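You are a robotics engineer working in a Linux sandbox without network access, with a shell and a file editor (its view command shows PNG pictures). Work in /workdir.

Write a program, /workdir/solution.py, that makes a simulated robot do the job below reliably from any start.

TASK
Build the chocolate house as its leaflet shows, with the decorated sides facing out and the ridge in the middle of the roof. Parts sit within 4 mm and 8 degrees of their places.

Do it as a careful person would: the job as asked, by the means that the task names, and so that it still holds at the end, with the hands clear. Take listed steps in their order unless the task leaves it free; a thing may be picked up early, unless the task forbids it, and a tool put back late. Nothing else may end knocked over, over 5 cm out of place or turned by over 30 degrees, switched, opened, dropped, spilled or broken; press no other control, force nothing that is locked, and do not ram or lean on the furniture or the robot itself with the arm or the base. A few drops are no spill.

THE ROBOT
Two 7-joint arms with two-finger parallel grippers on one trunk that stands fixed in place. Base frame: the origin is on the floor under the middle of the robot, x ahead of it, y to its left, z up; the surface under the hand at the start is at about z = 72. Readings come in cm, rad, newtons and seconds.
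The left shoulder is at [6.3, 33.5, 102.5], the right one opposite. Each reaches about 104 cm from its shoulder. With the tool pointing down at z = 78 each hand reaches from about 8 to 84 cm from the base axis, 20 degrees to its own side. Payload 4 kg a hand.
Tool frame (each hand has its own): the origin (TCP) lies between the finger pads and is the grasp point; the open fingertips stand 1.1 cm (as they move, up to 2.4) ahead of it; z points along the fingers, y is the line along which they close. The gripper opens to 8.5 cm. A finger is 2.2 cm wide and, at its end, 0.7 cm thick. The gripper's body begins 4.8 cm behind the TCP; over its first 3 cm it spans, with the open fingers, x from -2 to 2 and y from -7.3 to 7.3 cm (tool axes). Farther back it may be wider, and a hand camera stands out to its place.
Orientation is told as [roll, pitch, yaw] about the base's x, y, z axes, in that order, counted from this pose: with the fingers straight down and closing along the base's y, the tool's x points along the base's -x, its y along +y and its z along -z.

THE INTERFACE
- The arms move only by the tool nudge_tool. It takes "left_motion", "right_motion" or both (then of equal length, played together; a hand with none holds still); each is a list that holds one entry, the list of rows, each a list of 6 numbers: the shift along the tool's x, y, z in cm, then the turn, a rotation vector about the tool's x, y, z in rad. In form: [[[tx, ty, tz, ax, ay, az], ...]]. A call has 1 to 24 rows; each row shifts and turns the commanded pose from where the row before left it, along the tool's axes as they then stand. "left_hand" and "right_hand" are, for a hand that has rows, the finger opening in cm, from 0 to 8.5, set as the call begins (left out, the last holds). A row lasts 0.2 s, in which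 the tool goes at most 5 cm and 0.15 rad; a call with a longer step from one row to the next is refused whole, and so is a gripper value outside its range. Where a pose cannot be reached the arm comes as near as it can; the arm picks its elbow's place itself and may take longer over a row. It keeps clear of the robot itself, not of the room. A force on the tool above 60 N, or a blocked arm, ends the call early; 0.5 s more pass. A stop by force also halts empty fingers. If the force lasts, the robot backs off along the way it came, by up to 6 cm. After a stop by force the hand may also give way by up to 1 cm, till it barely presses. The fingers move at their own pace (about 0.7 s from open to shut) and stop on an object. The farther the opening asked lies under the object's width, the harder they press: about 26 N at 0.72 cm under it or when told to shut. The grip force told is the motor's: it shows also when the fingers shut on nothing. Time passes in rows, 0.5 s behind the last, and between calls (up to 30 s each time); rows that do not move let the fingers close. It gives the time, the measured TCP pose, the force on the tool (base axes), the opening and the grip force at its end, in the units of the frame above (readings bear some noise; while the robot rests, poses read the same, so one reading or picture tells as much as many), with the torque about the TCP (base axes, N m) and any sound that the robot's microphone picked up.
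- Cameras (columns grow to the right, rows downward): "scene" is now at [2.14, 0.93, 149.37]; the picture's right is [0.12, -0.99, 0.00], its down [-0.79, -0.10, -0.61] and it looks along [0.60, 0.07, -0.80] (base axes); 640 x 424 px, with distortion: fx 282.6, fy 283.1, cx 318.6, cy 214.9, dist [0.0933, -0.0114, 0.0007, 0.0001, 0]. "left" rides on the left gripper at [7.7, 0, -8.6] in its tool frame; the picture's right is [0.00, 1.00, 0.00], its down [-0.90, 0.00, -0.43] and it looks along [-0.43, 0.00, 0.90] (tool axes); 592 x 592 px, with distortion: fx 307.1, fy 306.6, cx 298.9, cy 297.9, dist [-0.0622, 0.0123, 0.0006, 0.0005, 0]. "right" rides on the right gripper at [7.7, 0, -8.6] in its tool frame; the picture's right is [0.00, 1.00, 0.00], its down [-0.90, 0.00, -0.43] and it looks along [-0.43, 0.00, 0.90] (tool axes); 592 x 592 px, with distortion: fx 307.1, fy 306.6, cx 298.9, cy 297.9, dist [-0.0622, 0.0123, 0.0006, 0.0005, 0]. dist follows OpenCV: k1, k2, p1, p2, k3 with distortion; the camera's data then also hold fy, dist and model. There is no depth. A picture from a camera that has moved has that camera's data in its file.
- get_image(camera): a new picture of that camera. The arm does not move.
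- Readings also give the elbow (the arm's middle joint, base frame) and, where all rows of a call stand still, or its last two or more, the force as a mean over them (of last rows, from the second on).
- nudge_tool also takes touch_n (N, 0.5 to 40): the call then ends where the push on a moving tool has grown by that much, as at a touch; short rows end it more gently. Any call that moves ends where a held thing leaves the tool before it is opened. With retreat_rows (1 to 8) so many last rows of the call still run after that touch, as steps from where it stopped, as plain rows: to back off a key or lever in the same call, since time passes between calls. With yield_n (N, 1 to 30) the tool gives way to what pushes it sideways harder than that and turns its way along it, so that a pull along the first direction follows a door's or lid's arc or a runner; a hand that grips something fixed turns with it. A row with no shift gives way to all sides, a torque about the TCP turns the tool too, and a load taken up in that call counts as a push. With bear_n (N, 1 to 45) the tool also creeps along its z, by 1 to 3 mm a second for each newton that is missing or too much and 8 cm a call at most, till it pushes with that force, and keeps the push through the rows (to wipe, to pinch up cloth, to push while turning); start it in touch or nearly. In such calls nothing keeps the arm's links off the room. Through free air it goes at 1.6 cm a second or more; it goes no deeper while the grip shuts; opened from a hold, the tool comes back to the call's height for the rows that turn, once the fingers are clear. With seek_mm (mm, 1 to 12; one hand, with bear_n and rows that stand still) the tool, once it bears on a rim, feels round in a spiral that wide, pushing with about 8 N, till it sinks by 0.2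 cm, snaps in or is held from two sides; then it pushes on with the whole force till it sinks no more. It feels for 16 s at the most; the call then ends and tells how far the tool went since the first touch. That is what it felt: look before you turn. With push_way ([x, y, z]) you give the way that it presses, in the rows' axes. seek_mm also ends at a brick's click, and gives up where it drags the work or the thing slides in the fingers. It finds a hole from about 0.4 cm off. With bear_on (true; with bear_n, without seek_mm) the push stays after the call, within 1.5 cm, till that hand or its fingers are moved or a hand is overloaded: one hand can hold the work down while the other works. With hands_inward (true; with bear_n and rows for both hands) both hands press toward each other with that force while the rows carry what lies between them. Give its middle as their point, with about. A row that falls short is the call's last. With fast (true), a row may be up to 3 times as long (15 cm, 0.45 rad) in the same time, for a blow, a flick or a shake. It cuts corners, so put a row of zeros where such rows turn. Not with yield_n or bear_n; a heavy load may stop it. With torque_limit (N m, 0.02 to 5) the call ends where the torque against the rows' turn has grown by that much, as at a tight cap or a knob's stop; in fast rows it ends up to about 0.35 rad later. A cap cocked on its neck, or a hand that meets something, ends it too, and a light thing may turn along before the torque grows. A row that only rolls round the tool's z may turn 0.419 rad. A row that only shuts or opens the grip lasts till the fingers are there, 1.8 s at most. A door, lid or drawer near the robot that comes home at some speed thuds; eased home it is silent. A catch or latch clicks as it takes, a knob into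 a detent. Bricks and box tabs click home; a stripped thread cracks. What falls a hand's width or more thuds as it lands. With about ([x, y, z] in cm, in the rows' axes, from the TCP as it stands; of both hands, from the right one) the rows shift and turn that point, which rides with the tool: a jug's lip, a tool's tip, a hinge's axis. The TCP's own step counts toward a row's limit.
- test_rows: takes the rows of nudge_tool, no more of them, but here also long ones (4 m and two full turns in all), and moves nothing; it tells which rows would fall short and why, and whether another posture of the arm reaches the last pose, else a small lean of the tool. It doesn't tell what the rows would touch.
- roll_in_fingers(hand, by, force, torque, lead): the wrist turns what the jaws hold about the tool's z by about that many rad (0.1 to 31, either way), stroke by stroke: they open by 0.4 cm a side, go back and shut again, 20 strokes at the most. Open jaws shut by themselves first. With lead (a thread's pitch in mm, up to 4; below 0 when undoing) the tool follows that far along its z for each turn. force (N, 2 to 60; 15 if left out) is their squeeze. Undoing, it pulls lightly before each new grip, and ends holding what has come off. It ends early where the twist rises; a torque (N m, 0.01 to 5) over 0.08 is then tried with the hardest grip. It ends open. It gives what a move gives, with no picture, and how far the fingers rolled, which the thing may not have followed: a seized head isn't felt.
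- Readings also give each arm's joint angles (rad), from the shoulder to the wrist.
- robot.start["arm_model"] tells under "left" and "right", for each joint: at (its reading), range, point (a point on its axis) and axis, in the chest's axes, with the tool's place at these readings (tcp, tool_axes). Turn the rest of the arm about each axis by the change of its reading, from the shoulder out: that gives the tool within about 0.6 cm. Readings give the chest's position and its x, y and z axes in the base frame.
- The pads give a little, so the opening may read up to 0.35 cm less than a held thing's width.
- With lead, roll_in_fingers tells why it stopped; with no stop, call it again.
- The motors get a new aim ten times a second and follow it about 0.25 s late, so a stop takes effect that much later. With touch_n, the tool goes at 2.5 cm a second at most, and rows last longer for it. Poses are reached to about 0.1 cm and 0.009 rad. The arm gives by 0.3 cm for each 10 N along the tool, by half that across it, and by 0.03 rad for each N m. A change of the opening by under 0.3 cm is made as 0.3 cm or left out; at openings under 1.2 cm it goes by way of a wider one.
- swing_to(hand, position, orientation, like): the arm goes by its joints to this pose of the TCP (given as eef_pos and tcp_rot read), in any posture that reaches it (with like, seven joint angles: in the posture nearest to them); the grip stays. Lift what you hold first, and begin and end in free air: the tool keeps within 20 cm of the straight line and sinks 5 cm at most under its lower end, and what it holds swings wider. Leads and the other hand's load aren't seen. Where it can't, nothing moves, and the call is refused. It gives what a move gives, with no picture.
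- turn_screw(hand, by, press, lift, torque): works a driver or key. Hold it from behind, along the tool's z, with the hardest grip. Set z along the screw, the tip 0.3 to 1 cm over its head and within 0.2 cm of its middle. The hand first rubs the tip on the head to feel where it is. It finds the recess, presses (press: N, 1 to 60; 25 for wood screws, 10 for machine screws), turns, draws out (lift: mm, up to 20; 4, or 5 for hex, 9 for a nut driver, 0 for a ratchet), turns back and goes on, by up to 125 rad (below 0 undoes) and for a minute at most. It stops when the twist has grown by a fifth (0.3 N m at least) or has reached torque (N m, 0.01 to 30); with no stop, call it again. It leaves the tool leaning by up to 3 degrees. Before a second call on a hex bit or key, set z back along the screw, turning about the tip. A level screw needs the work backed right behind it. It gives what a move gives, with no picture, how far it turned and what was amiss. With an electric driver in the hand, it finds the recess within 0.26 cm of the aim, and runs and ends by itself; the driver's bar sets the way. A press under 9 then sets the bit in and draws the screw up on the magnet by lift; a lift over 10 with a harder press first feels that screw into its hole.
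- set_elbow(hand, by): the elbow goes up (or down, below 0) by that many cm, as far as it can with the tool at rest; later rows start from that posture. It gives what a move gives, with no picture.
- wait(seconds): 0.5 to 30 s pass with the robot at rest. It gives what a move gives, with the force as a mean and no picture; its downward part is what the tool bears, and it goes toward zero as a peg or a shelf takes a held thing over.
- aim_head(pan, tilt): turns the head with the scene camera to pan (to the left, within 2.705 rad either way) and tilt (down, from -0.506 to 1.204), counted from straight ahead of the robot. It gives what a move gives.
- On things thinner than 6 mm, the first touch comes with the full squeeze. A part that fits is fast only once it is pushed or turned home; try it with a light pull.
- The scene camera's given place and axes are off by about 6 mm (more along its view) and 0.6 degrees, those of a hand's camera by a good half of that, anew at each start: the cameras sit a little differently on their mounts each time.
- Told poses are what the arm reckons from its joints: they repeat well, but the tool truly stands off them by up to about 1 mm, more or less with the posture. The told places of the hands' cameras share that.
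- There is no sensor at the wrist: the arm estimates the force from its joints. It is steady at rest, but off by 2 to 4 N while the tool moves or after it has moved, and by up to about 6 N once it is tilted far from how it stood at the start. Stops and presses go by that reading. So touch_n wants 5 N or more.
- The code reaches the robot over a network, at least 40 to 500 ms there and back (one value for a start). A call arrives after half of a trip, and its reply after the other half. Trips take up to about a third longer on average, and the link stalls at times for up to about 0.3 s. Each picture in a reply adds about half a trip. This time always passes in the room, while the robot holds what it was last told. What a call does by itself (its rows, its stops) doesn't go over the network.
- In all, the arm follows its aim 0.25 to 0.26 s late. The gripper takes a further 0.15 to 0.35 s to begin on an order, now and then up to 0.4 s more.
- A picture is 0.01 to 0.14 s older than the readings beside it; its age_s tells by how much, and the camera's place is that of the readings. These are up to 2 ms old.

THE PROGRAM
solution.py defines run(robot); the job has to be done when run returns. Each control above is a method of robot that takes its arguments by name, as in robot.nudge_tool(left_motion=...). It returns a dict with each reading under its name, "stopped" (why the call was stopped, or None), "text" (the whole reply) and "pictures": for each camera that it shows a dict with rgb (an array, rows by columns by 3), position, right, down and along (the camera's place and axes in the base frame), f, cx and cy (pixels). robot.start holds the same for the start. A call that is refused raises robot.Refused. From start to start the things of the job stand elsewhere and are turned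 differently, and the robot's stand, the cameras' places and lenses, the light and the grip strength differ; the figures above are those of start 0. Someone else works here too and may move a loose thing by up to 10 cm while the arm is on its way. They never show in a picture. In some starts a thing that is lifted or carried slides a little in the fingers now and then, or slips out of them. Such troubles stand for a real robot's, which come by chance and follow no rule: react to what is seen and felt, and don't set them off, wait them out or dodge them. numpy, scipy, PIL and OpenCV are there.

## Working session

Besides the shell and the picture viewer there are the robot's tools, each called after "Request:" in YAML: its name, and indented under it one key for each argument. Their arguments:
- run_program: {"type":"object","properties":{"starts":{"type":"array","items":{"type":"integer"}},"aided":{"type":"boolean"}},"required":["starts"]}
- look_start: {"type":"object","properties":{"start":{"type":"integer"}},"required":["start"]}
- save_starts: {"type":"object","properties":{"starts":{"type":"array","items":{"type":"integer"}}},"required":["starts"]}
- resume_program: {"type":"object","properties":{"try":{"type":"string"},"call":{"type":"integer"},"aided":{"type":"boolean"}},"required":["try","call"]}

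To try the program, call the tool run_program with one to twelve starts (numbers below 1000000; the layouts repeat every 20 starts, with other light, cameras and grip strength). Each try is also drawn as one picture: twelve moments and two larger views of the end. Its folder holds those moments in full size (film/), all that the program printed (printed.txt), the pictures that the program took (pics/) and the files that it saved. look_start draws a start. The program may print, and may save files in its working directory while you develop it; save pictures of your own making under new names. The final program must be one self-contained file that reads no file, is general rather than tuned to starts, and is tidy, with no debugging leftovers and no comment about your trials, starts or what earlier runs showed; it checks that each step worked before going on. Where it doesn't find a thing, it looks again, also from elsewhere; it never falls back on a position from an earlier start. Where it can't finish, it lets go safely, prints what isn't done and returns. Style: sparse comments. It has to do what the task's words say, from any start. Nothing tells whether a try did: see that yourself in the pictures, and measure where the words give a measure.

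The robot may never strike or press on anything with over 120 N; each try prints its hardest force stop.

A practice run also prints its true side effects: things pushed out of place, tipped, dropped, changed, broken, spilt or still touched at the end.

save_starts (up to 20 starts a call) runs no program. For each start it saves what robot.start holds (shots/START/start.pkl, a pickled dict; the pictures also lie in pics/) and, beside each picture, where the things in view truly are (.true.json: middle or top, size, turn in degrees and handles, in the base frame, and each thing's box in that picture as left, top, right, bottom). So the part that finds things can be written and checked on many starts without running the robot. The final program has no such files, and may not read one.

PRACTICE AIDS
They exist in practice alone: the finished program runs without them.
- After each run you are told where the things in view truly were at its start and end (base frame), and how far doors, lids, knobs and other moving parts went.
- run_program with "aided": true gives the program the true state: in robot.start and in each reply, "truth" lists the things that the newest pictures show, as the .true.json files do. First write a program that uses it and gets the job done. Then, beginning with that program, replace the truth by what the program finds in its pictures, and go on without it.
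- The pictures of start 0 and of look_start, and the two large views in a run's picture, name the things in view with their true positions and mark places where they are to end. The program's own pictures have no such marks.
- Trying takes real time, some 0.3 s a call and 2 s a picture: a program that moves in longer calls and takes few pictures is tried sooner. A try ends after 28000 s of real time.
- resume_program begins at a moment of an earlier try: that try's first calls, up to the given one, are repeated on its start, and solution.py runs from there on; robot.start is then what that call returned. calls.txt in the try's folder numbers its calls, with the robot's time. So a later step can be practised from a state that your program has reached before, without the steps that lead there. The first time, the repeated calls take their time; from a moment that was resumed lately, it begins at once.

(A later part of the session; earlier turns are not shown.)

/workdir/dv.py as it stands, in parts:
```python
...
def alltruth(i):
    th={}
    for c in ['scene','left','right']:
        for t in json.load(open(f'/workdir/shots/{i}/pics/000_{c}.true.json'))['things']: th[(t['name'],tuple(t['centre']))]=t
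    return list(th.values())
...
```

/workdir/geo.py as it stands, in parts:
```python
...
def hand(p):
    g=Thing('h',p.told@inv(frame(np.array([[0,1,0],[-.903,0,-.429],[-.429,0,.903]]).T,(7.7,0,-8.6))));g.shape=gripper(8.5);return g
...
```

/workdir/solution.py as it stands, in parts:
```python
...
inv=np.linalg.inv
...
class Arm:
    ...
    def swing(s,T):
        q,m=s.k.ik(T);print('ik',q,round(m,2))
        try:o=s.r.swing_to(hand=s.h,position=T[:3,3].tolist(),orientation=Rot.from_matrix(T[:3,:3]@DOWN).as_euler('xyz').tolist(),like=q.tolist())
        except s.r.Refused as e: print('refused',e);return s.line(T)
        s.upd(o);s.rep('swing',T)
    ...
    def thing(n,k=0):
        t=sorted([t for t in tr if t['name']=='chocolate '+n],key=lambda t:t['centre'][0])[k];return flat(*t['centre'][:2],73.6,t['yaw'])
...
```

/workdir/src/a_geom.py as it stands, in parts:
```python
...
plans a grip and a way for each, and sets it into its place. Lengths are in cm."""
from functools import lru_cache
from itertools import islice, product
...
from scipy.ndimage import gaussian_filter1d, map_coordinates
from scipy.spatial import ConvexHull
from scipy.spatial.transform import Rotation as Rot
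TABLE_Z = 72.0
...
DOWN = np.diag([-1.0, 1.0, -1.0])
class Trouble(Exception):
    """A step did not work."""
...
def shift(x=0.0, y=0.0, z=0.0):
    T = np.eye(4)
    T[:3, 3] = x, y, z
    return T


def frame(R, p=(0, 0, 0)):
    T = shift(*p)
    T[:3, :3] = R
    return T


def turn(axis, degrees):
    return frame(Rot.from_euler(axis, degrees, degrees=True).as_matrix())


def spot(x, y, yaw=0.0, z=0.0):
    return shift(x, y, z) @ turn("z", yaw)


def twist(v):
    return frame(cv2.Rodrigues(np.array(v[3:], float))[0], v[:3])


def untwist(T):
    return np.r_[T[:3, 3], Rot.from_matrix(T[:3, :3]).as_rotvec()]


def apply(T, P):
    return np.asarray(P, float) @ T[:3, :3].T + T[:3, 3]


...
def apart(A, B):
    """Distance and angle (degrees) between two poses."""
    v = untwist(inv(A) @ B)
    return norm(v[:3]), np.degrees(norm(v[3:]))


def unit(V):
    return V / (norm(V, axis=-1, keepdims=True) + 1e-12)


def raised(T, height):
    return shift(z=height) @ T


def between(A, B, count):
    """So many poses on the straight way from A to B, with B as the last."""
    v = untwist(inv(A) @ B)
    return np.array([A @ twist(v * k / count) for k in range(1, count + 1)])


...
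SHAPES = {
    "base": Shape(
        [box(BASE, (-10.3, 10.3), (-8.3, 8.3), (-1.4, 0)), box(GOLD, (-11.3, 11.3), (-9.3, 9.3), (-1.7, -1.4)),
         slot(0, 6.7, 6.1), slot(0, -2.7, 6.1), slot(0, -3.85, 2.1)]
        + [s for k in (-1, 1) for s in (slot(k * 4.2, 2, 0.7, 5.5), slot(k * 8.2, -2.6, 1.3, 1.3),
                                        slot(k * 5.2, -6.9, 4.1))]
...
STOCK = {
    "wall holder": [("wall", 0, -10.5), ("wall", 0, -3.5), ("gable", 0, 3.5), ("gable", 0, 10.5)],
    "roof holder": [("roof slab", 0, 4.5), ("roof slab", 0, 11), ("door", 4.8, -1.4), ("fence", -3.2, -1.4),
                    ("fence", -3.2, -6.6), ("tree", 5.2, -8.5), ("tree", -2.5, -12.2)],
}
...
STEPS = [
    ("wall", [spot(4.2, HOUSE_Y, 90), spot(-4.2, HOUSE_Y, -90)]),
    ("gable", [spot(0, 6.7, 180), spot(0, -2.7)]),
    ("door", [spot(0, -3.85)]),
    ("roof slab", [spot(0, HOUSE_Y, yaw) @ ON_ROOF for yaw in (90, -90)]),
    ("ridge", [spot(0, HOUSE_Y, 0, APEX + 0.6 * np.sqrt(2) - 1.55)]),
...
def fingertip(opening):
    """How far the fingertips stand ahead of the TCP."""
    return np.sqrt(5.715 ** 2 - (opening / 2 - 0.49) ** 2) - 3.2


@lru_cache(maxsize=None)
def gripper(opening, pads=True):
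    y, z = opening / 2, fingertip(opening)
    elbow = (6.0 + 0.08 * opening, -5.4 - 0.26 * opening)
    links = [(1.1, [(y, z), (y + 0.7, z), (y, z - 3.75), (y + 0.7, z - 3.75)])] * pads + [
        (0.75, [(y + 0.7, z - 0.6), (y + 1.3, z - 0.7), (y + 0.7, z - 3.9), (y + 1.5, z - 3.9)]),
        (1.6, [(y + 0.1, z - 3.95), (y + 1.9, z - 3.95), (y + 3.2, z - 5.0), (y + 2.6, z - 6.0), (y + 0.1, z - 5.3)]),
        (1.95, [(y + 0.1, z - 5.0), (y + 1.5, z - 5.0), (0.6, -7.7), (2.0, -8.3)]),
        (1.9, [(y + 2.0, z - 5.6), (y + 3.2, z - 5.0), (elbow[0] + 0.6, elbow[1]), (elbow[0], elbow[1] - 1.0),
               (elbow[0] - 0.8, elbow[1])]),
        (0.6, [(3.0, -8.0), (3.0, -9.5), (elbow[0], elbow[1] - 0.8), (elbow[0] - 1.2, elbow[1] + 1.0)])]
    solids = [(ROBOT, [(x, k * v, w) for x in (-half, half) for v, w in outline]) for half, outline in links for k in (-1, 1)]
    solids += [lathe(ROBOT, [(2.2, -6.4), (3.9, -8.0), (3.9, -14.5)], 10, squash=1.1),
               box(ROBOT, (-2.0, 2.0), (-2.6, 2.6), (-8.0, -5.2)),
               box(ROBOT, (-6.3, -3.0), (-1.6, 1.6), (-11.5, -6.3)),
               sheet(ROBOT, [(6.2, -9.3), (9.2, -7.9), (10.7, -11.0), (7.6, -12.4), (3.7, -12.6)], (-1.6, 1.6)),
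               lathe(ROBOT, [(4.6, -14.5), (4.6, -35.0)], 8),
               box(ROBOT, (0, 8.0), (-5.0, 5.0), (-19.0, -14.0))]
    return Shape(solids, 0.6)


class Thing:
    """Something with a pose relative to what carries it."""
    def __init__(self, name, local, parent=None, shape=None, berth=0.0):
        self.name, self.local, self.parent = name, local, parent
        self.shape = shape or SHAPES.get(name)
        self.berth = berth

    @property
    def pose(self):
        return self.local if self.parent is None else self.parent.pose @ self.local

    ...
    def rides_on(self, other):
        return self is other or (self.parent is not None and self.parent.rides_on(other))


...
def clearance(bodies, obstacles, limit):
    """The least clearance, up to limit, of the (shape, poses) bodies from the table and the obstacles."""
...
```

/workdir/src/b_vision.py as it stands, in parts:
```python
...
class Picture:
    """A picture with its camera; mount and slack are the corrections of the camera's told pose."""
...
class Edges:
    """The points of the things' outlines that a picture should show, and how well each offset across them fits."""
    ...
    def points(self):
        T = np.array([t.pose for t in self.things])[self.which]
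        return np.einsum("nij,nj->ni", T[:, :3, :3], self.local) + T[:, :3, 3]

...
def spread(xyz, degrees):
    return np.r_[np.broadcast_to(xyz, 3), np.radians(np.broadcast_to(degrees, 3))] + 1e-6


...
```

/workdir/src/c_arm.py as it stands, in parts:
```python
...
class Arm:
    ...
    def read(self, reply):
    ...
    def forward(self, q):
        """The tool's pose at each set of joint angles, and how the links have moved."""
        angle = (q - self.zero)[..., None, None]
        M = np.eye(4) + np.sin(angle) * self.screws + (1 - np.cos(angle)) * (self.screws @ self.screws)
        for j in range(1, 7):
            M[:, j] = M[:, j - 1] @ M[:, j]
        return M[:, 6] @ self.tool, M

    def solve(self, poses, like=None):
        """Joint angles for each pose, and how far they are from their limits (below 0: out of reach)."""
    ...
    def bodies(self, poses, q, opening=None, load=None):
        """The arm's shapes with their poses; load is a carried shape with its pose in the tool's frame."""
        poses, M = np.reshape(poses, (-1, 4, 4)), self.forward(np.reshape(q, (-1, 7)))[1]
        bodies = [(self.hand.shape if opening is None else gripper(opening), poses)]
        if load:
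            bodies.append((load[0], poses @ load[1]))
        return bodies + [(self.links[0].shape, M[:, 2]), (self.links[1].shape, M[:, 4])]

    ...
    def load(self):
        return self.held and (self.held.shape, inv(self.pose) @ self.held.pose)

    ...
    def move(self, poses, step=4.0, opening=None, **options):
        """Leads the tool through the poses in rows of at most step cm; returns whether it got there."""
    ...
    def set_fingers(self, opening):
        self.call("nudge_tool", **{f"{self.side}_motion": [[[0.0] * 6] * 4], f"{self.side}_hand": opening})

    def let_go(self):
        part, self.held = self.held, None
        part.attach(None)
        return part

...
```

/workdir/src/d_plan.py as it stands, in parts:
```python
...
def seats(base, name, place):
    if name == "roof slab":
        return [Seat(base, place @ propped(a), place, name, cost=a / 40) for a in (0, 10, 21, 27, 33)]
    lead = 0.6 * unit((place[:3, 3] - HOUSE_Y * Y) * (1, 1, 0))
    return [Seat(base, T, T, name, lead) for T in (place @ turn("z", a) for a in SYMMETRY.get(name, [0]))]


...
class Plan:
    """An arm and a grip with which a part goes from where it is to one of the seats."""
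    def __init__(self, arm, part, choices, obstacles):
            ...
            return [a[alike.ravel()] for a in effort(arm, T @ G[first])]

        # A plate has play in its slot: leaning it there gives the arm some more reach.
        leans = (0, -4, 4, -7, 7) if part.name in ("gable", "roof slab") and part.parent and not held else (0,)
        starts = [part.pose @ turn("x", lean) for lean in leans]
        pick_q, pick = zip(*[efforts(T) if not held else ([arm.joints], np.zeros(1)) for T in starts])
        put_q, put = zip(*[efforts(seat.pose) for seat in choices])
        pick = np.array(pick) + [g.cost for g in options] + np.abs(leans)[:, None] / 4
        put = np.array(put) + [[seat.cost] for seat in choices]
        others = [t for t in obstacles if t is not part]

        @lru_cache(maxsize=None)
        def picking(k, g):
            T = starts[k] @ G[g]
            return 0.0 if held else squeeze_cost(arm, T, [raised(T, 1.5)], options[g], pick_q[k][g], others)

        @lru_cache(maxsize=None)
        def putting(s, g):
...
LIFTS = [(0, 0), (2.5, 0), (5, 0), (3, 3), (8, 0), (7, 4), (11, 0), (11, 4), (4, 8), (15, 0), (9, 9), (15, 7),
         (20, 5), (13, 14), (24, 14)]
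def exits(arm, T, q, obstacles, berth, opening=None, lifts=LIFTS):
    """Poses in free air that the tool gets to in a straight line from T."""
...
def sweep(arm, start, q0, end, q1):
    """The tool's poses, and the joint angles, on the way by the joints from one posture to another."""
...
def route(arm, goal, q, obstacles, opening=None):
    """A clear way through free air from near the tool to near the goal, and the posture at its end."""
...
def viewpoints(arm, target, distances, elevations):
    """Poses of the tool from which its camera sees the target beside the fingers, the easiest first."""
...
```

```bash
cd /workdir && python3 - <<'E'
s=open('src/a_geom.py').read()
s=s.replace("        self.berth = berth\n","        self.berth, self.lost = berth, False\n")
open('src/a_geom.py','w').write(s)
s=open('src/d_plan.py').read()
s=s.replace("        put = np.array(put) + [[seat.cost] for seat in choices]\n","        put = np.array(put) + [[seat.cost] for seat in choices] + abs(part.pose[1, 3] - arm.points[1, 1]) / 40\n")
open('src/d_plan.py','w').write(s)
E
cat > src/e_build.py <<'E'

# ---------------------------------------------------------------- building

def level(thing):
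    """Puts a thing's model flat on the table."""
    T = thing.local
    thing.local = spot(T[0, 3], T[1, 3], np.degrees(np.arctan2(T[1, 0], T[0, 0])), TABLE_Z - thing.shape.low[2])


def share(found, things):
    hits, total = np.sum([found[t] for t in things], 0)
    return hits / (total + 8)


def near(A, B, distance, degrees):
    return all(np.less(apart(A, B), (distance, degrees)))


class Builder:
    def __init__(self, robot):
        self.robot = robot
        self.arms = left, right = Arm(robot, "left"), Arm(robot, "right")
        left.other, right.other = right, left
        self.things, self.base, self.built = [], None, []

    # ---- getting about

    def room(self):
        return [t for t in self.things if not t.lost]

    def scene(self):
        return self.room() + [t for arm in self.arms for t in (arm.hand, *arm.links)]

    def obstacles(self, arm):
        return [t for t in self.room() if t is not arm.held] + [arm.other.hand, *arm.other.links]

    def travel(self, arm, goal, q, opening=None):
        way = route(arm, goal, q, self.obstacles(arm), opening)
        if way is None and self.park(arm.other):
            way = route(arm, goal, q, self.obstacles(arm), opening)
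        if way is None:
            raise Trouble(f"no clear way for the {arm.side} arm")
        poses, joints = way
        if not near(arm.pose, poses[0], 0.5, 2) and not arm.move(poses[0], step=2.0):
            raise Trouble(f"the {arm.side} arm met something")
        if not arm.move(poses[1:], opening=opening):
            raise Trouble(f"the {arm.side} arm met something")
        if not near(arm.pose, poses[-1], 0.6, 2.5) or (not arm.held and abs(arm.joints - joints).max() > 0.6):
            arm.swing(poses[-1], joints)
        if not near(arm.pose, poses[-1], 0.6, 2.5):
            raise Trouble(f"the {arm.side} arm fell short")
        if not near(arm.pose, goal, 0.5, 2):
            self.creep(arm, goal)

    def creep(self, arm, poses):
        if not arm.move(poses, step=0.5, touch_n=9):
            raise Trouble(f"the {arm.side} hand touched something")

    def park(self, arm):
        """Takes the arm out to its side; returns whether it had to move."""
        goal = arm.forward(arm.PARKED[None])[0][0]
        if near(arm.pose, goal, 3, 10):
            return False
        way = route(arm, goal, arm.PARKED, self.obstacles(arm))
        return way is not None and arm.move(way[0])

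    def watch(self, arm, part, pose, closing, keep_off):
        """Brings the arm's camera to where it sees the part well once that is at the pose."""
        obstacles = self.obstacles(arm) + keep_off
        ghost = Thing(part.name, pose)
        scene = [t for t in self.room() if t is not part] + keep_off[:1] + [ghost]
        target = apply(pose, part.shape.centre * (1, 1, 0.5))

        def view(T):
            eye = (T @ arm.camera)[:3, 3]
            camera = copy(self.lens[arm])
            camera.told = T @ arm.camera
            seen = len(Edges(camera, [ghost], scene + [Thing("hand", T, shape=gripper(8.5))]).pixels)
            return (seen + 5) * (0.35 + abs(unit(eye - target) @ closing)) / norm(eye - target)

        best = []
        for T, q, cost in [(arm.pose, arm.joints, None)] * (arm.width > 8) + viewpoints(arm, target, (27, 35), (28, 42)):
            if clearance(arm.bodies(T, q, 8.5), obstacles, 4) >= 4:
                best.append((view(T) * (1.3 if cost is None else 1 / (1 + 0.15 * cost + 0.05 * norm(q - arm.joints))), T, q))
            if len(best) == 40:
                break
        for _, T, q in sorted(best, key=lambda b: -b[0])[:6]:
            if T is arm.pose:
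                return
            if route(arm, T, q, self.obstacles(arm), 8.5):
                return self.travel(arm, T, q, 8.5)
        self.park(arm)

    # ---- measuring

    def measure(self, pictures, board, reach=0.15, loose={}):
        """Fits the board with all on it, as the first picture's arm reckons, and the loose nodes.
        Raises Trouble if the board is not where it was believed to be."""
        things = [t for t in self.room() if t.rides_on(board)]
        level(board)
        free = {board: spread((reach, reach, 0.12), (0.25, 0.25, 4 * reach)),
                **{p.slack: spread(0.15, 0.25) for p in pictures[1:]}}
        steady = [t for t in things if not any(t.rides_on(node) for node in loose)] or things
        found = fit(pictures, steady, self.scene(), free, [board] * (reach > 0.2))
        if share(found, steady) < 0.4:
            raise Trouble(f"the {board.name} is not where it was")
        if loose:
            moving = [t for t in self.room() if any(t.rides_on(node) for node in loose)]
            found.update(fit(pictures, moving, self.scene(), loose, list(loose)))
        return found

    def calibrate(self, arm):
        """Finds how the hand's camera sits on its mount, from pictures of the base with the wrist rolled."""
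        centre = self.base.pose[:3, 3]
        ahead = unit(unit((centre - arm.points[1]) * (1, 1, 0)) * 0.4 - Z)
        across = unit(np.cross(ahead, Z))
        T = frame(np.array([np.cross(across, ahead), across, ahead]).T, centre - 19 * ahead)
        options = np.array([T, T @ turn("z", 180)])
        joints = arm.solve(options)[0]
        k = abs(joints[:, 6]).argmin()
        pictures = []
        for roll in (-75, 0, 75):
            goal = options[k] @ turn("z", roll)
            self.travel(arm, goal, arm.solve(goal)[0][0], 8.5)
            pictures.append(arm.picture())
            self.measure(pictures[-1:], self.base, 0.8)
            pictures[-1].base = self.base.local
        self.lens[arm] = pictures[0]
        for picture in pictures:
            picture.slack.local = inv(picture.pose) @ self.base.local @ inv(picture.base) @ picture.pose
        seen_from = [inv(self.base.pose) @ p.pose for p in pictures]
        spreads = np.r_[spread(0.4, 0.5), spread((2, 2, 0.06), (0.3, 0.3, 5))]
        level(self.base)

        def errors(x):
            mount, base = twist(x[:6] * spreads[:6]), self.base.pose @ twist(x[6:] * spreads[6:])
            return np.concatenate([x] + [untwist(inv(p.told @ mount) @ base @ S) / spread(0.04, 0.1)
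                                         for p, S in zip(pictures, seen_from)])

        x = least_squares(errors, np.zeros(12)).x
        arm.mount.local = twist(x[:6] * spreads[:6])
        self.base.local = self.base.local @ twist(x[6:] * spreads[6:])

    # ---- handling

    def take(self, plan, seat):
        arm, part, grip = plan.arm, plan.part, plan.grip
        board = part.parent or part

        def tool():
            return part.pose @ turn("x", plan.lean) @ grip.pose

        opening = min(8.5, round(grip.opening + 0.25 * abs(plan.lean), 1))
        before, T = part.pose, tool() @ grip.away
        high = [(u, b) for b in (0, 4, 8, 12) for u in (8, 5)] + LIFTS
        for goal, q in exits(arm, T, arm.solve(T, plan.pick_q)[0][0], self.obstacles(arm)[:-3], 2.5, opening, high):
            break
        else:
            raise Trouble(f"no way to the {part.name}")
        self.travel(arm, goal, q, opening)
        self.post_watcher(plan, seat)
        self.measure([arm.picture()], board, 0.6)
        if not near(part.pose, before, 2, 8):
            return
        arm.move(between(arm.pose, tool() @ grip.away, 2)[0], step=2.0)
        self.creep(arm, [tool() @ grip.away, tool()])
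        self.measure([arm.picture()], board, 0.25)
        if not near(arm.pose, tool(), 1.0, 5):
            raise Trouble(f"the {part.name} has moved")
        if not near(arm.pose, tool(), 0.12, 1):
            arm.move(tool(), step=0.5)
        arm.set_fingers(0.0)
        if abs(arm.width - grip.width) > 0.35:
            self.release(arm, grip)
            raise Trouble(f"the fingers missed the {part.name}")
        part.local = part.local @ turn("x", plan.lean)
        self.clasp(arm, part, grip)
        arm.move(shift(*1.5 * (part.pose[:3, 2] if part.parent else Z)) @ arm.pose, step=0.6)

    def clasp(self, arm, part, grip):
        """The part rides with the hand from now on, squared by the pads."""
        pads = Thing("pads", shift(z=fingertip(grip.width) - 1.2), arm.hand)
        ideal = inv(grip.pose)
        off = untwist(inv(pads.pose) @ part.pose @ inv(ideal) @ pads.local) * (1, 0, 1, 0, 1, 0)
        part.parent, part.local = pads, twist(off) @ inv(pads.local) @ ideal
        arm.held, arm.grip = part, grip

    def release(self, arm, grip):
        if arm.held:
            arm.let_go()
        arm.set_fingers(grip.opening)
        arm.move(arm.pose @ grip.away, step=0.6)

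    def post_watcher(self, plan, seat):
        arm, G = plan.arm, plan.grip.pose
        end = seat.hover @ G
        poses, joints = sweep(arm, arm.pose, arm.joints, raised(end, 6), plan.put_q)
        stops = [(end, plan.put_q), *zip(poses[::-5], joints[::-5])]
        keep_off = [Thing("ghost", T[0], shape=shape) for P, q in stops for shape, T in arm.bodies(P, q, plan.grip.opening)]
        self.watch(arm.other, plan.part, seat.hover, end[:3, 1], keep_off)

    def check_hold(self, arm, board, reach):
        """Measures the board and how the part lies in the fingers."""
        part = arm.held
        slide = spread((reach, 0.05, reach), (0.4, 10 * reach, 0.5))
        found = self.measure([arm.picture(), arm.other.picture()], board, reach, {part.parent: slide})
        if share(found, [part]) < 0.3:
            raise Trouble(f"the {part.name} is not seen in the fingers")

    def put(self, plan, choices):
        arm, part, seat = plan.arm, plan.part, plan.seat

        def tool(pose):
            return pose @ inv(part.pose) @ arm.pose

        T = tool(seat.entry)
        for goal, q in exits(arm, T, arm.solve(T, plan.put_q)[0][0], self.obstacles(arm)[:-3], 1.5, None, LIFTS[1:]):
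            break
        else:
            raise Trouble(f"no way for the {part.name}")
        self.travel(arm, goal, q)
        self.check_hold(arm, seat.board, 0.6)
        self.creep(arm, [tool(seat.entry), tool(seat.hover)])
        for attempt in range(6):
            for _ in range(3):
                self.check_hold(arm, seat.board, 0.25)
                close = near(part.pose, seat.hover, 0.25, 1.5)
                arm.move(tool(seat.hover), step=0.5)
                if close:
                    break
            arm.move(tool(raised(seat.pose, 0.0 if seat.depth else 0.08)), step=0.2, touch_n=6)
            if part.pose[2, 3] - seat.pose[2, 3] < 0.3:
                break
            arm.move(tool(seat.hover), step=0.5)
        else:
            raise Trouble(f"the {part.name} does not go in")
        self.release(arm, arm.grip)
        part.parent, part.local = seat.board, seat.rest
        found = self.measure([arm.other.picture(), arm.picture()], seat.board, 0.25, {part: spread(0.15, 2)})
        if share(found, [part]) < 0.3 or not near(part.local, seat.rest, 0.35, 6):
            raise Trouble(f"the {part.name} does not sit right")
        part.local = seat.rest

    def choose(self, name, places):
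        """The plan for the next part of a step that leaves a good one for the other part."""
        parts = [t for t in self.room() if t.name == name and t not in self.built]
        plans = {(i, k): min((Plan(arm, part, seats(self.base, name, place), self.room()) for arm in self.arms),
                             key=lambda plan: plan.cost)
                 for i, part in enumerate(parts) for k, place in enumerate(places)}

        def total(key):
            rest = plans.get((1 - key[0], 1 - key[1]))
            return plans[key].cost + (0.9 * min(rest.cost, 50) if rest else 0)

        key = min(plans, key=total)
        if plans[key].cost == np.inf:
            raise Trouble(f"no grip for the {name}")
        return plans[key], key[1]

    def build(self):
        self.lens = {}
        self.survey()
        for arm in self.arms:
            self.calibrate(arm)
            self.park(arm)
        for name, places in STEPS:
            places = list(places)
            while places:
                plan, k = self.choose(name, places)
                self.take(plan, plan.seat)
                if plan.arm.held:
                    self.put(plan, None)
                    self.built.append(plan.part)
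                    del places[k]
        for arm in self.arms:
            self.park(arm)


def run(robot):
    Builder(robot).build()
E
sed -i 's/^from functools import lru_cache/from copy import copy\nfrom functools import lru_cache/; s/^from scipy.spatial import ConvexHull/from scipy.optimize import least_squares\nfrom scipy.spatial import ConvexHull/' src/a_geom.py
cat > src/z_dev.py <<'E'

# ---- DEV
import pickle as _pk, time as _tm, traceback as _tb, io as _io
np.set_printoptions(precision=2, suppress=True, linewidth=200)
_D = dict(npic=0, nfit=0, ncall=0, t=0, truth=None)
_log = open("log.txt", "w")
def LOG(*a):
    print("[%d %.0fs]" % (_D["ncall"], _D["t"]), *a, file=_log, flush=True)
class _P(_pk.Pickler):
    def persistent_id(self, o):
        if isinstance(o, Shape):
            for n, s in SHAPES.items():
                if s is o: return ("shape", n)
            if hasattr(o, "key"): return ("gripper", o.key)
        if isinstance(o, np.ndarray) and id(o) in _RGB: return ("rgb", _RGB[id(o)][0])
        if isinstance(o, _Robot): return ("robot", 0)
    def reducer_override(self, o):
        if type(o).__module__ not in ("builtins", "numpy") and type(o).__name__ in _CL: return (str, ("",)) if False else (_mk, (type(o).__name__,), o.__dict__)
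        return NotImplemented
_CL = ("Shape", "Thing", "Picture", "Arm", "Builder", "Grip", "Seat", "Plan")
def _plain(o, memo):
    if id(o) in memo: return memo[id(o)]
    if isinstance(o, Shape):
        for n, s in SHAPES.items():
            if s is o: return ("@shape", n)
        if hasattr(o, "key"): return ("@gripper", o.key)
    if isinstance(o, _Robot): return None
    if type(o).__name__ in _CL:
        r = memo[id(o)] = {"@": type(o).__name__}
        for k, v in o.__dict__.items():
            r[k] = ("@rgb", o.idx) if k == "rgb" else None if k.startswith("_") else _plain(v, memo)
        return r
    if isinstance(o, dict): return {"@dict": [(_plain(k, memo), _plain(v, memo)) for k, v in o.items()]}
    if isinstance(o, (list, tuple)): return [_plain(v, memo) for v in o]
    return None if callable(o) else o
_snaps = open("snaps.pkl", "wb")
def SNAP(tag, **k):
    _D["nfit"] += 1
    _pk.dump((_D["nfit"], tag, _plain(k, {})), _snaps); _snaps.flush()
    return _D["nfit"]
_g0 = gripper
def gripper(o):
    s = _g0(o); s.key = o; return s
_pi = Picture.__init__
def _pinit(self, data, *a):
    _pi(self, data, *a); self.idx = _D["npic"]
Picture.__init__ = _pinit
class _Robot:
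    def __init__(s, r): s.r = r; s.start = r.start; s.Refused = r.Refused
    def __getattr__(s, n):
        def f(**k):
            try: o = getattr(s.r, n)(**k)
            except s.Refused as e:
                LOG("  REFUSED", n, e); raise
            _D["ncall"] += 1; _D["t"] = o.get("time", _D["t"])
            if n == "get_image":
                _D["npic"] += 1
                if "truth" in o: _D["truth"] = o["truth"]; SNAP("truth", idx=_D["npic"], truth=repr(o["truth"]))
            else:
                for h in ("left", "right"):
                    if h + "_motion" in k or k.get("hand") == h:
                        LOG("   ", n[:5], h[0], len(k[h + "_motion"][0]) if h + "_motion" in k else "", np.array(o[h + "_eef_pos"]), "q", np.array(o[h + "_joint angles"]), "w", o[h + "_width"], "F", o[h + "_ft_force"], o["stopped"] or "", o.get("heard") or "")
            return o
        return f
def _wrap(cls, name, pre=None, post=None):
    f = getattr(cls, name) if cls else globals().get(name)
    if f is None: return
    def g(*a, **k):
        c = pre(*a, **k) if pre else None
        t = _tm.time()
        try: r = f(*a, **k)
        except Trouble as e:
            if not getattr(e, "seen", 0): e.seen = 1; LOG("TROUBLE in", name, e); print("[%d] trouble in" % _D["ncall"], name, e)
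            raise
        if post: post(c, r, _tm.time() - t, *a, **k)
        return r
    setattr(cls, name, g) if cls else globals().__setitem__(name, g)
def _v(T):
    v = untwist(T); return "%s %s" % (v[:3], np.degrees(v[3:]).round(1))
def _fit_pre(pictures, things, scene, free, search=None):
    return SNAP("fit", pictures=pictures, things=things, scene=scene, free=free, search=search), {n: n.local for n in free}
def _fit_post(c, r, dt, pictures, things, scene, free, search=None):
    LOG(" fit#%d" % c[0], "pics", [p.idx for p in pictures], "%.1fs" % dt, " ".join("%s %d/%d" % (t.name[-5:], *r[t]) for t in things if r[t][1])[:110], "|", "; ".join(n.name[-6:] + " " + _v(inv(c[1][n]) @ n.local) for n in free))
_wrap(None, "fit", _fit_pre, _fit_post)
_wrap(Builder, "take", lambda s, p, *a: (SNAP("take", b=s, plan=p), LOG("TAKE", p.part.name, p.arm.side, "cost %.1f" % p.cost, "lean", p.lean, "at", p.part.pose[:3, 3], "grip", p.grip.pose[:3, 3], p.grip.pose[:3, 2], p.grip.pose[:3, 1], "q", p.pick_q, "->", p.put_q)))
_wrap(Builder, "put", lambda s, p, *a: (SNAP("put", b=s, plan=p), LOG("PUT", p.part.name, p.seat.board.name, p.seat.local[:3, 3], "q", p.put_q)))
_wrap(Builder, "calibrate", None, lambda c, r, dt, s, arm: LOG("MOUNT", arm.side, _v(arm.mount.local)))
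_wrap(Builder, "travel", lambda s, arm, goal, q, *a: LOG("  travel", arm.side, goal[:3, 3], "q", q))
_wrap(Builder, "watch", None, lambda c, r, dt, s, arm, *a: LOG("  watch %.1fs" % dt, (arm.pose @ arm.camera)[:3, 3]))
if not hasattr(Builder, "survey"):
    def _survey(self):
        for arm in self.arms: self.park(arm)
        self.robot.aim_head(pan=0.08, tilt=0.92)
        self.robot.get_image(camera="scene")
        for t in _D["truth"]:
            n = t["name"].replace("chocolate ", "").replace("house ", "")
            if n in ("base", "wall holder", "roof holder", "ridge", "leaflet"):
                h = Thing(n, spot(*t["centre"][:2], t["yaw"], 72 - SHAPES[n].low[2]), berth=1.5 * (n == "leaflet")); self.things.append(h)
                self.things += [Thing(k, spot(x, y), h) for k, x, y in STOCK.get(n, [])]
                if n == "base": self.base = h
    Builder.survey = _survey
_run = run
def run(robot):
    t0 = _tm.time(); c0 = _tm.process_time()
    try: _run(_Robot(robot))
    except Exception:
        LOG(_tb.format_exc()); print(_tb.format_exc()[-600:])
    print("DEV calls %d pics %d sim %.0fs real %.0fs cpu %.0fs" % (_D["ncall"], _D["npic"], _D["t"], _tm.time() - t0, _tm.process_time() - c0))
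E
python3 - <<'E'
s=open('/workdir/src/z_dev.py').read()
a=s.index("class _P(");b=s.index("_CL = (")
open('/workdir/src/z_dev.py','w').write(s[:a]+s[b:])
s=open('/workdir/src/a_geom.py').read()
s=s.replace("def gripper(opening, pads=True):","def gripper(opening):").replace("(y + 0.7, z - 3.75)])] * pads + [\n","(y + 0.7, z - 3.75)]),\n").replace("    links = [(1.1,","    links = [\n        (1.1,")
open('/workdir/src/a_geom.py','w').write(s)
E
cat > mk.sh <<'E'
#!/bin/bash
cd /workdir
if [ "$1" = final ]; then cat src/[a-g]*.py > solution.py; else cat src/[a-g]*.py src/z_dev.py > solution.py; fi
python3 -m py_compile solution.py && wc -l solution.py
E
chmod +x mk.sh; ./mk.sh
cat > fake.py <<'E'
# kinematic stand-in with rendered pictures, to catch plain bugs before a real try
import sys,os,pickle,numpy as np
os.makedirs('/tmp/fake',exist_ok=True);os.chdir('/tmp/fake')
sys.path.insert(0,'/workdir');import solution as S,dv
from solution import *
class Fake:
    class Refused(Exception): pass
    def __init__(s,i):
        s.start=pickle.load(open(f'/workdir/shots/{i}/start.pkl','rb'));s.st=dict(s.start);s.arms={h:Arm(s,h) for h in('left','right')};s.truth=dv.alltruth(i)
    def out(s):
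        for h,a in s.arms.items():
            s.st[h+'_eef_pos']=a.pose[:3,3];s.st[h+'_tcp_rot']=Rot.from_matrix(a.pose[:3,:3]@DOWN).as_euler('xyz');s.st[h+'_joint angles']=a.joints;s.st[h+'_width']=a.width
        return dict(s.st)
    def nudge_tool(s,**k):
        for h,a in s.arms.items():
            if h+'_motion' in k:
                assert len(k[h+'_motion'][0])<=24
                if h+'_hand' in k: a.width=k[h+'_hand'] or s.grip
                for r in k[h+'_motion'][0]:
                    assert norm(r[:3])<=5 and norm(r[3:])<=.15
                    a.hand.local=a.pose@twist(r);q,m=a.solve(a.pose,a.joints);a.joints=q[0]
                    if m[0]<-.5: print('unreach',h,a.pose[:3,3],q)
        return s.out()
    def swing_to(s,hand,position,orientation,like):
        a=s.arms[hand];a.hand.local=frame(Rot.from_euler('xyz',orientation).as_matrix()@DOWN,position);a.joints=np.array(like);print('swing');return s.out()
    def aim_head(s,**k): return s.out()
    def get_image(s,camera):
        d=dict(s.start['pictures'][camera])
        if camera!='scene':
            T=s.arms[camera].pose@s.arms[camera].camera;d.update(position=T[:3,3],right=T[:3,0],down=T[:3,1],along=T[:3,2])
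        return dict(pictures={camera:d},truth=s.truth)
S.fit=lambda pictures,things,*a:{t:(90,100) for t in things}
f=Fake(int(sys.argv[1]));t0=S.Builder.take
def take(b,p,*a): f.grip=p.grip.width;return t0(b,p,*a)
S.Builder.take=take
S.run(f)
E
export OMP_NUM_THREADS=1 OPENBLAS_NUM_THREADS=1; python3 fake.py 1; grep -v nudge /tmp/fake/log.txt | head -70 | cut -c1-200
```

```text
1233 solution.py
swing
swing
swing
[117] trouble in travel no clear way for the right arm
ake
    def take(b,p,*a): f.grip=p.grip.width;return t0(b,p,*a)
                                                 ~~^^^^^^^^
  File "/workdir/solution.py", line 1196, in g
    try: r = f(*a, **k)
             ~^^^^^^^^^
  File "/workdir/solution.py", line 1016, in take
    self.travel(arm, goal, q, opening)
    ~~~~~~~~~~~^^^^^^^^^^^^^^^^^^^^^^^
  File "/workdir/solution.py", line 1196, in g
    try: r = f(*a, **k)
             ~^^^^^^^^^
  File "/workdir/solution.py", line 898, in travel
    raise Trouble(f"no clear way for the {arm.side} arm")
solution.Trouble: no clear way for the right arm

DEV calls 117 pics 39 sim 0s real 8s cpu 8s
[6 0s]   travel left [43.87  7.28 91.34] q [ 0.56  0.3  -0.04  2.07  0.03  0.39 -1.33]
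[8 0s]   travel left [43.87  7.28 91.34] q [ 0.53  0.3  -0.08  2.07  0.06  0.39 -0.05]
[10 0s]     swing l  [43.87  7.28 91.34] q [ 0.53  0.3  -0.08  2.07  0.06  0.39 -0.05] w 8.5 F [0.0, 0.0, 0.0]  
[11 0s]   travel left [43.87  7.28 91.34] q [ 0.5   0.3  -0.11  2.07  0.09  0.39  1.23]
[13 0s] MOUNT left [0. 0. 0.] [0. 0. 0.]
[14 0s]   travel right [44.31 -1.25 91.34] q [ 0.59  0.38 -0.12  1.95  0.1   0.44  1.23]
[16 0s]   travel right [44.31 -1.25 91.34] q [ 0.62  0.38 -0.08  1.95  0.07  0.44 -0.05]
[18 0s]   travel right [44.31 -1.25 91.34] q [ 0.65  0.38 -0.05  1.95  0.03  0.43 -1.33]
[20 0s] MOUNT right [0. 0. 0.] [0. 0. 0.]
[21 0s] TAKE wall right cost 0.7 lean 0 at [ 45.3 -20.2  73.6] grip [-0.65  0.    4.43] [ 0.26  0.   -0.97] [0. 1. 0.] q [ 0.47  0.72 -0.03  1.85  0.38  0.74  0.77] -> [ 0.6   1.15 -0.05  0.81 -0.13  
[21 0s]   travel right [ 45.3  -19.55  90.29] q [ 0.44  0.5  -0.09  1.74  0.31  1.06  0.88]
[22 0s]   travel left [50.06 19.43 88.75] q [-0.26  0.64 -0.04  1.97 -1.09  0.97 -0.67]
[23 0s]   watch 0.5s [47.99 30.76 88.65]
[29 0s] PUT wall base [-4.2  2.   0. ] q [ 0.6   1.15 -0.05  0.81 -0.13  1.38 -0.7 ]
[29 0s]   travel right [52.84  7.8  82.18] q [ 0.61  1.11 -0.05  0.75 -0.13  1.47 -0.72]
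[43 0s] TAKE wall right cost 1.0 lean 0 at [ 38.3 -20.2  73.6] grip [-0.65  0.    4.43] [ 0.26  0.   -0.97] [0. 1. 0.] q [ 0.55  0.64 -0.05  2.05  0.42  0.64  0.62] -> [ 0.68  0.78 -0.07  1.69  0.48  
[43 0s]   travel right [ 38.3  -19.55  90.29] q [ 0.49  0.39 -0.13  1.93  0.31  1.    0.77]
[45 0s]   travel left [54.69 17.98 92.5 ] q [-0.19  0.76 -0.07  1.5  -0.78  1.3  -0.88]
[46 0s]   watch 0.5s [56.61 29.33 92.41]
[52 0s] PUT wall base [4.2 2.  0. ] q [ 0.68  0.78 -0.07  1.69  0.48  0.55  1.91]
[52 0s]   travel right [50.54 -1.61 82.18] q [ 0.65  0.7  -0.11  1.68  0.45  0.63  1.96]
[65 0s] TAKE gable right cost 0.5 lean 0 at [ 52.3 -20.2  73.6] grip [0.   0.   9.11] [ 0.  0. -1.] [-0. -1. -0.] q [ 0.28  0.66  0.02  1.7  -0.01  0.79 -1.83] -> [ 0.59  0.93 -0.06  1.11  0.05  1.11 
[65 0s]   travel right [ 52.3  -20.2   94.71] q [ 0.28  0.49  0.02  1.54 -0.01  1.11 -1.83]
[70 0s]     swing r  [ 52.3  -20.2   94.71] q [ 0.28  0.49  0.02  1.54 -0.01  1.11 -1.83] w 2.0 F [0.0, 0.0, 0.0]  
[70 0s]   travel left [41.51 -2.89 85.14] q [ 1.35  0.9  -0.02  1.88 -1.8  -1.16 -1.06]
[73 0s]   watch 1.1s [32.54  2.6  89.83]
[79 0s] PUT gable base [0.  6.7 0. ] q [ 0.59  0.93 -0.06  1.11  0.05  1.11  0.82]
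[79 0s]   travel right [56.96  2.54 92.36] q [ 0.58  0.85 -0.06  0.95  0.05  1.34  0.83]
[92 0s] TAKE gable right cost 0.5 lean 0 at [ 59.3 -20.2  73.6] grip [0.   0.   9.11] [ 0.  0. -1.] [0. 1. 0.] q [ 0.21  0.78 -0.05  1.43  0.04  0.93  1.3 ] -> [ 0.68  0.78 -0.08  1.42  0.07  0.94  0.
[92 0s]   travel right [ 59.3  -20.2   94.71] q [ 0.2   0.64 -0.06  1.27  0.04  1.23  1.31]
[95 0s]     swing r  [ 59.3  -20.2   94.71] q [ 0.2   0.64 -0.06  1.27  0.04  1.23  1.31] w 2.0 F [0.0, 0.0, 0.0]  
[95 0s]   travel left [32.18  3.66 97.88] q [ 1.12  0.17 -0.19  2.11  0.84  0.88  1.28]
[97 0s]   watch 0.6s [ 20.99   3.58 100.57]
[103 0s] PUT gable base [ 0.  -2.7  0. ] q [ 0.68  0.78 -0.08  1.42  0.07  0.94  0.69]
[103 0s]   travel right [44.21  1.61 87.36] q [ 0.68  0.66 -0.09  1.51  0.07  0.98  0.68]
[117 0s] TAKE door right cost 4.2 lean 0 at [42.18 24.78 73.6 ] grip [ 0.   -1.26  4.08] [ 0.    0.26 -0.97] [-1. -0. -0.] q [ 1.11  1.12 -0.04  0.91  0.33  1.08  1.61] -> [ 0.82  0.8  -0.07  1.69  0.
[117 0s]   travel right [40.08 25.3  89.07] q [ 1.14  0.99 -0.06  0.8   0.31  1.32  1.66]
[117 0s] TROUBLE in travel no clear way for the right arm
[117 0s] Traceback (most recent call last):
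  File "/workdir/solution.py", line 1230, in run
    try: _run(_Robot(robot))
         ~~~~^^^^^^^^^^^^^^^
  File "/workdir/solution.py", line 1136, in run
    Builder(robot).build()
    ~~~~~~~~~~~~~~~~~~~~^^
  File "/workdir/solution.py", line 1126, in build
    self.take(plan, plan.seat)
    ~~~~~~~~~^^^^^^^^^^^^^^^^^
  File "/workdir/fake.py", line 34, in take
    def take(b,p,*a): f.grip=p.grip.width;return t0(b,p,*a)
                                                 ~~^^^^^^^^
  File "/workdir/solution.py", line 1196, in g
    try: r = f(*a, **k)
             ~^^^^^^^^^
  File "/workdir/solution.py", line 1016, in take
    self.travel(arm, goal, q, opening)
    ~~~~~~~~~~~^^^^^^^^^^^^^^^^^^^^^^^
  File "/workdir/solution.py", line 1196, in g
    try: r = f(*a, **k)
             ~^^^^^^^^^
  File "/workdir/solution.py", line 898, in travel
    raise Trouble(f"no clear way for the {arm.side} arm")
solution.Trouble: no clear way for the right arm
```

```bash
cd /workdir && python3 - <<'E'
s=open('src/e_build.py').read()
s=s.replace('''        if way is None and self.park(arm.other):
            way = route(arm, goal, q, self.obstacles(arm), opening)
''','''        for mover in (arm.other, arm, arm.other):
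            if way is None and not mover.held and self.park(mover):
                way = route(arm, goal, q, self.obstacles(arm), opening)
''')
s=s.replace('''            if clearance(arm.bodies(T, q, 8.5), obstacles, 4) >= 4:''','''            aside = (apply(T, -20 * Z) - target)[1] * np.sign(arm.points[1, 1])
            if aside > 16 and clearance(arm.bodies(T, q, 8.5), obstacles, 4) >= 4:''')
open('src/e_build.py','w').write(s)
E
./mk.sh; export OMP_NUM_THREADS=1 OPENBLAS_NUM_THREADS=1; python3 fake.py 1; grep -v nudge /tmp/fake/log.txt | sed -n '28,90p' | cut -c1-220; for i in 0 2 4 15 9; do python3 fake.py $i | grep -v swing; done
```

```text
1235 solution.py
swing
swing
swing
swing
swing
swing
DEV calls 301 pics 103 sim 0s real 19s cpu 19s
[77 0s]   travel right [56.96  2.54 92.36] q [ 0.58  0.85 -0.06  0.95  0.05  1.34  0.83]
[90 0s] TAKE gable right cost 0.5 lean 0 at [ 59.3 -20.2  73.6] grip [0.   0.   9.11] [ 0.  0. -1.] [0. 1. 0.] q [ 0.21  0.78 -0.05  1.43  0.04  0.93  1.3 ] -> [ 0.68  0.78 -0.08  1.42  0.07  0.94  0.69]
[90 0s]   travel right [ 59.3  -20.2   94.71] q [ 0.2   0.64 -0.06  1.27  0.04  1.23  1.31]
[93 0s]     swing r  [ 59.3  -20.2   94.71] q [ 0.2   0.64 -0.06  1.27  0.04  1.23  1.31] w 2.0 F [0.0, 0.0, 0.0]  
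[93 0s]   travel left [43.7  22.69 93.68] q [-0.36  0.45 -0.    2.1  -0.99  1.07 -0.67]
[94 0s]   watch 0.3s [41.63 34.02 93.58]
[100 0s] PUT gable base [ 0.  -2.7  0. ] q [ 0.68  0.78 -0.08  1.42  0.07  0.94  0.69]
[100 0s]   travel right [44.21  1.61 87.36] q [ 0.68  0.66 -0.09  1.51  0.07  0.98  0.68]
[114 0s] TAKE door right cost 4.2 lean 0 at [42.18 24.78 73.6 ] grip [ 0.   -1.26  4.08] [ 0.    0.26 -0.97] [-1. -0. -0.] q [ 1.11  1.12 -0.04  0.91  0.33  1.08  1.61] -> [ 0.82  0.8  -0.07  1.69  0.52  0.56  1.73]
[114 0s]   travel right [40.08 25.3  89.07] q [ 1.14  0.99 -0.06  0.8   0.31  1.32  1.66]
[117 0s]   watch 0.2s [ 44.    51.26 113.3 ]
[123 0s] PUT door base [ 0.   -3.85  0.  ] q [ 0.82  0.8  -0.07  1.69  0.52  0.56  1.73]
[123 0s]   travel right [41.89  1.79 82.33] q [ 0.84  0.64 -0.1   1.8   0.5   0.62  1.73]
[136 0s] TAKE roof slab left cost 1.0 lean 0 at [49.07 28.01 73.6 ] grip [0.   0.   5.61] [ 0.  0. -1.] [-0. -1. -0.] q [ 0.07  0.65 -0.06  1.88  0.07  0.61  1.64] -> [ 0.19  0.77 -0.14  1.67 -0.78  0.75  0.41]
[136 0s]   travel left [49.07 28.01 91.21] q [ 0.05  0.44 -0.09  1.76  0.05  0.95  1.66]
[137 0s]   travel right [49.71 -9.29 96.37] q [ 0.11  0.4  -0.06  1.83 -0.76  0.85 -1.41]
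[141 0s]   watch 0.6s [ 47.82 -20.35  99.16]
[147 0s] PUT roof slab base [4.66 2.   5.55] q [ 0.19  0.77 -0.14  1.67 -0.78  0.75  0.41]
[147 0s]   travel left [51.54  1.65 87.55] q [ 0.2   0.7  -0.12  1.65 -0.75  0.83  0.34]
[161 0s] TAKE roof slab left cost 1.1 lean 0 at [55.37 26.44 73.6 ] grip [0.   0.   5.61] [ 0.  0. -1.] [-0. -1. -0.] q [ 0.09  0.75 -0.06  1.65  0.06  0.74  1.64] -> [ 0.65  0.84 -0.06  1.29  0.33  1.21  2.41]
[161 0s]   travel left [55.37 26.44 91.21] q [ 0.09  0.57 -0.07  1.53  0.04  1.05  1.65]
[163 0s]   travel right [49.38 -8.67 88.68] q [-0.22  0.77 -0.21  2.06 -1.45  0.93  2.76]
[165 0s]   watch 0.4s [ 48.64 -12.54  99.55]
[171 0s] PUT roof slab base [-4.8  2.   5.7] q [ 0.65  0.84 -0.06  1.29  0.33  1.21  2.41]
[171 0s]   travel left [52.01  6.14 88.43] q [ 0.64  0.79 -0.07  1.25  0.32  1.29  2.43]
[184 0s] TAKE ridge left cost 1.2 lean 0 at [32.5  4.2 72. ] grip [0.31 0.   5.14] [-0.26  0.   -0.97] [0. 1. 0.] q [ 0.56  0.75 -0.18  1.85 -0.09  0.75  2.44] -> [ 0.36  0.66 -0.11  1.53 -0.23  0.88  1.37]
[184 0s]   travel left [33.71  4.28 88.52] q [ 0.54  0.55 -0.19  1.73 -0.1   1.06  2.42]
[186 0s]   travel right [ 59.58 -10.63  92.44] q [-0.08  1.24 -0.27  0.68 -0.67  1.84  0.66]
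[187 0s]   watch 0.7s [ 69.95 -12.23  97.27]
[193 0s] PUT ridge base [0.  2.  8.9] q [ 0.36  0.66 -0.11  1.53 -0.23  0.88  1.37]
[193 0s]   travel left [51.72  3.4  91.44] q [ 0.37  0.61 -0.11  1.48 -0.22  0.97  1.34]
[207 0s] TAKE tree left cost 1.8 lean 0 at [33.47 34.48 73.6 ] grip [0.   0.48 3.02] [ 0.   -0.5  -0.87] [1. 0. 0.] q [0.06 0.82 0.01 1.92 0.12 0.92 0.1 ] -> [ 0.05  0.84 -0.1   1.89 -0.87  0.6  -0.81]
[207 0s]   travel left [35.63 33.94 87.65] q [ 0.06  0.59 -0.01  1.8   0.1   1.27  0.13]
[209 0s]   travel right [40.53 -1.05 97.01] q [ 0.48  0.19 -0.11  2.13 -0.73  0.36 -2.05]
[211 0s]     swing r  [40.53 -1.05 97.01] q [ 0.48  0.19 -0.11  2.13 -0.73  0.36 -2.05] w 8.5 F [0.0, 0.0, 0.0]  
[211 0s]   watch 0.7s [ 34.97 -10.8   99.79]
[217 0s] PUT tree base [-8.2 -2.6  0. ] q [ 0.05  0.84 -0.1   1.89 -0.87  0.6  -0.81]
[217 0s]   travel left [47.78 12.75 83.27] q [ 0.09  0.66 -0.03  1.88 -0.77  0.77 -0.97]
[230 0s] TAKE tree left cost 1.9 lean 0 at [35.19 26.11 73.6 ] grip [0.   0.56 2.89] [ 0.   -0.26 -0.97] [1. 0. 0.] q [ 0.21  0.7  -0.03  2.08  0.03  0.63 -0.02] -> [ 0.84  1.01 -0.04  1.22  0.26  1.1   0.67]
[230 0s]   travel left [36.62 25.76 87.87] q [ 0.2   0.44 -0.04  1.94  0.02  1.02 -0.01]
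[232 0s]   travel right [ 44.71 -27.12  87.97] q [-0.57  0.82 -0.05  1.95 -0.97  1.25  1.33]
[235 0s]     swing r  [ 44.71 -27.12  87.97] q [-0.57  0.82 -0.05  1.95 -0.97  1.25  1.33] w 8.5 F [0.0, 0.0, 0.0]  
[235 0s]   watch 0.4s [ 51.62 -35.02  92.81]
[241 0s] PUT tree base [ 8.2 -2.6  0. ] q [ 0.84  1.01 -0.04  1.22  0.26  1.1   0.67]
[241 0s]   travel left [45.85 -5.63 83.14] q [ 0.85  0.91 -0.06  1.16  0.24  1.26  0.7 ]
[255 0s] TAKE fence left cost 1.1 lean 0 at [44.12 32.54 73.6 ] grip [0.   0.   2.28] [ 0.  0. -1.] [1. 0. 0.] q [-0.    0.67 -0.01  2.08  0.02  0.39  0.22] -> [ 0.54  0.74 -0.04  1.87  0.05  0.53 -0.5 ]
[255 0s]   travel left [44.12 32.54 87.38] q [-0.01  0.4  -0.02  1.98  0.01  0.76  0.22]
[257 0s]   watch 0.4s [ 51.62 -35.02  92.81]
[263 0s] PUT fence base [-5.2 -6.9  0. ] q [ 0.54  0.74 -0.04  1.87  0.05  0.53 -0.5 ]
[263 0s]   travel left [40.37 11.17 80.53] q [ 0.53  0.59 -0.05  1.97  0.05  0.59 -0.5 ]
[276 0s] TAKE fence left cost 1.4 lean 0 at [39.07 33.8  73.6 ] grip [0.   0.36 2.64] [ 0.   -0.26 -0.97] [-1. -0. -0.] q [ 0.24  0.74  0.31  2.   -0.22  0.7  -2.7 ] -> [ 0.93  0.75  0.09  1.9   0.38  0.32 -1.11]
[276 0s]   travel left [40.3  33.5  87.62] q [ 0.31  0.5   0.39  1.87 -0.12  1.05 -2.76]
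[279 0s]     swing l  [40.3  33.5  87.62] q [ 0.31  0.5   0.39  1.87 -0.12  1.05 -2.76] w 7.6 F [0.0, 0.0, 0.0]  
[279 0s]   watch 0.4s [ 51.62 -35.02  92.81]
[285 0s] PUT fence base [ 5.2 -6.9  0. ] q [ 0.93  0.75  0.09  1.9   0.38  0.32 -1.11]
[285 0s]   travel left [41.39 -1.36 80.39] q [ 0.92  0.65  0.05  1.89  0.36  0.45 -1.09]
DEV calls 299 pics 103 sim 0s real 23s cpu 23s
DEV calls 305 pics 103 sim 0s real 23s cpu 23s
[120] trouble in put no way for the door
Traceback (most recent call last):
  File "/workdir/solution.py", line 1232, in run
    try: _run(_Robot(robot))
         ~~~~^^^^^^^^^^^^^^^
  File "/workdir/solution.py", line 1138, in run
    Builder(robot).build()
    ~~~~~~~~~~~~~~~~~~~~^^
  File "/workdir/solution.py", line 1130, in build
    self.put(plan, None)
    ~~~~~~~~^^^^^^^^^^^^
  File "/workdir/solution.py", line 1198, in g
    try: r = f(*a, **k)
             ~^^^^^^^^^
  File "/workdir/solution.py", line 1078, in put
    raise Trouble(f"no way for the {part.name}")
solution.Trouble: no way for the door

DEV calls 120 pics 41 sim 0s real 6s cpu 6s
DEV calls 309 pics 103 sim 0s real 28s cpu 28s
DEV calls 305 pics 103 sim 0s real 20s cpu 20s
```

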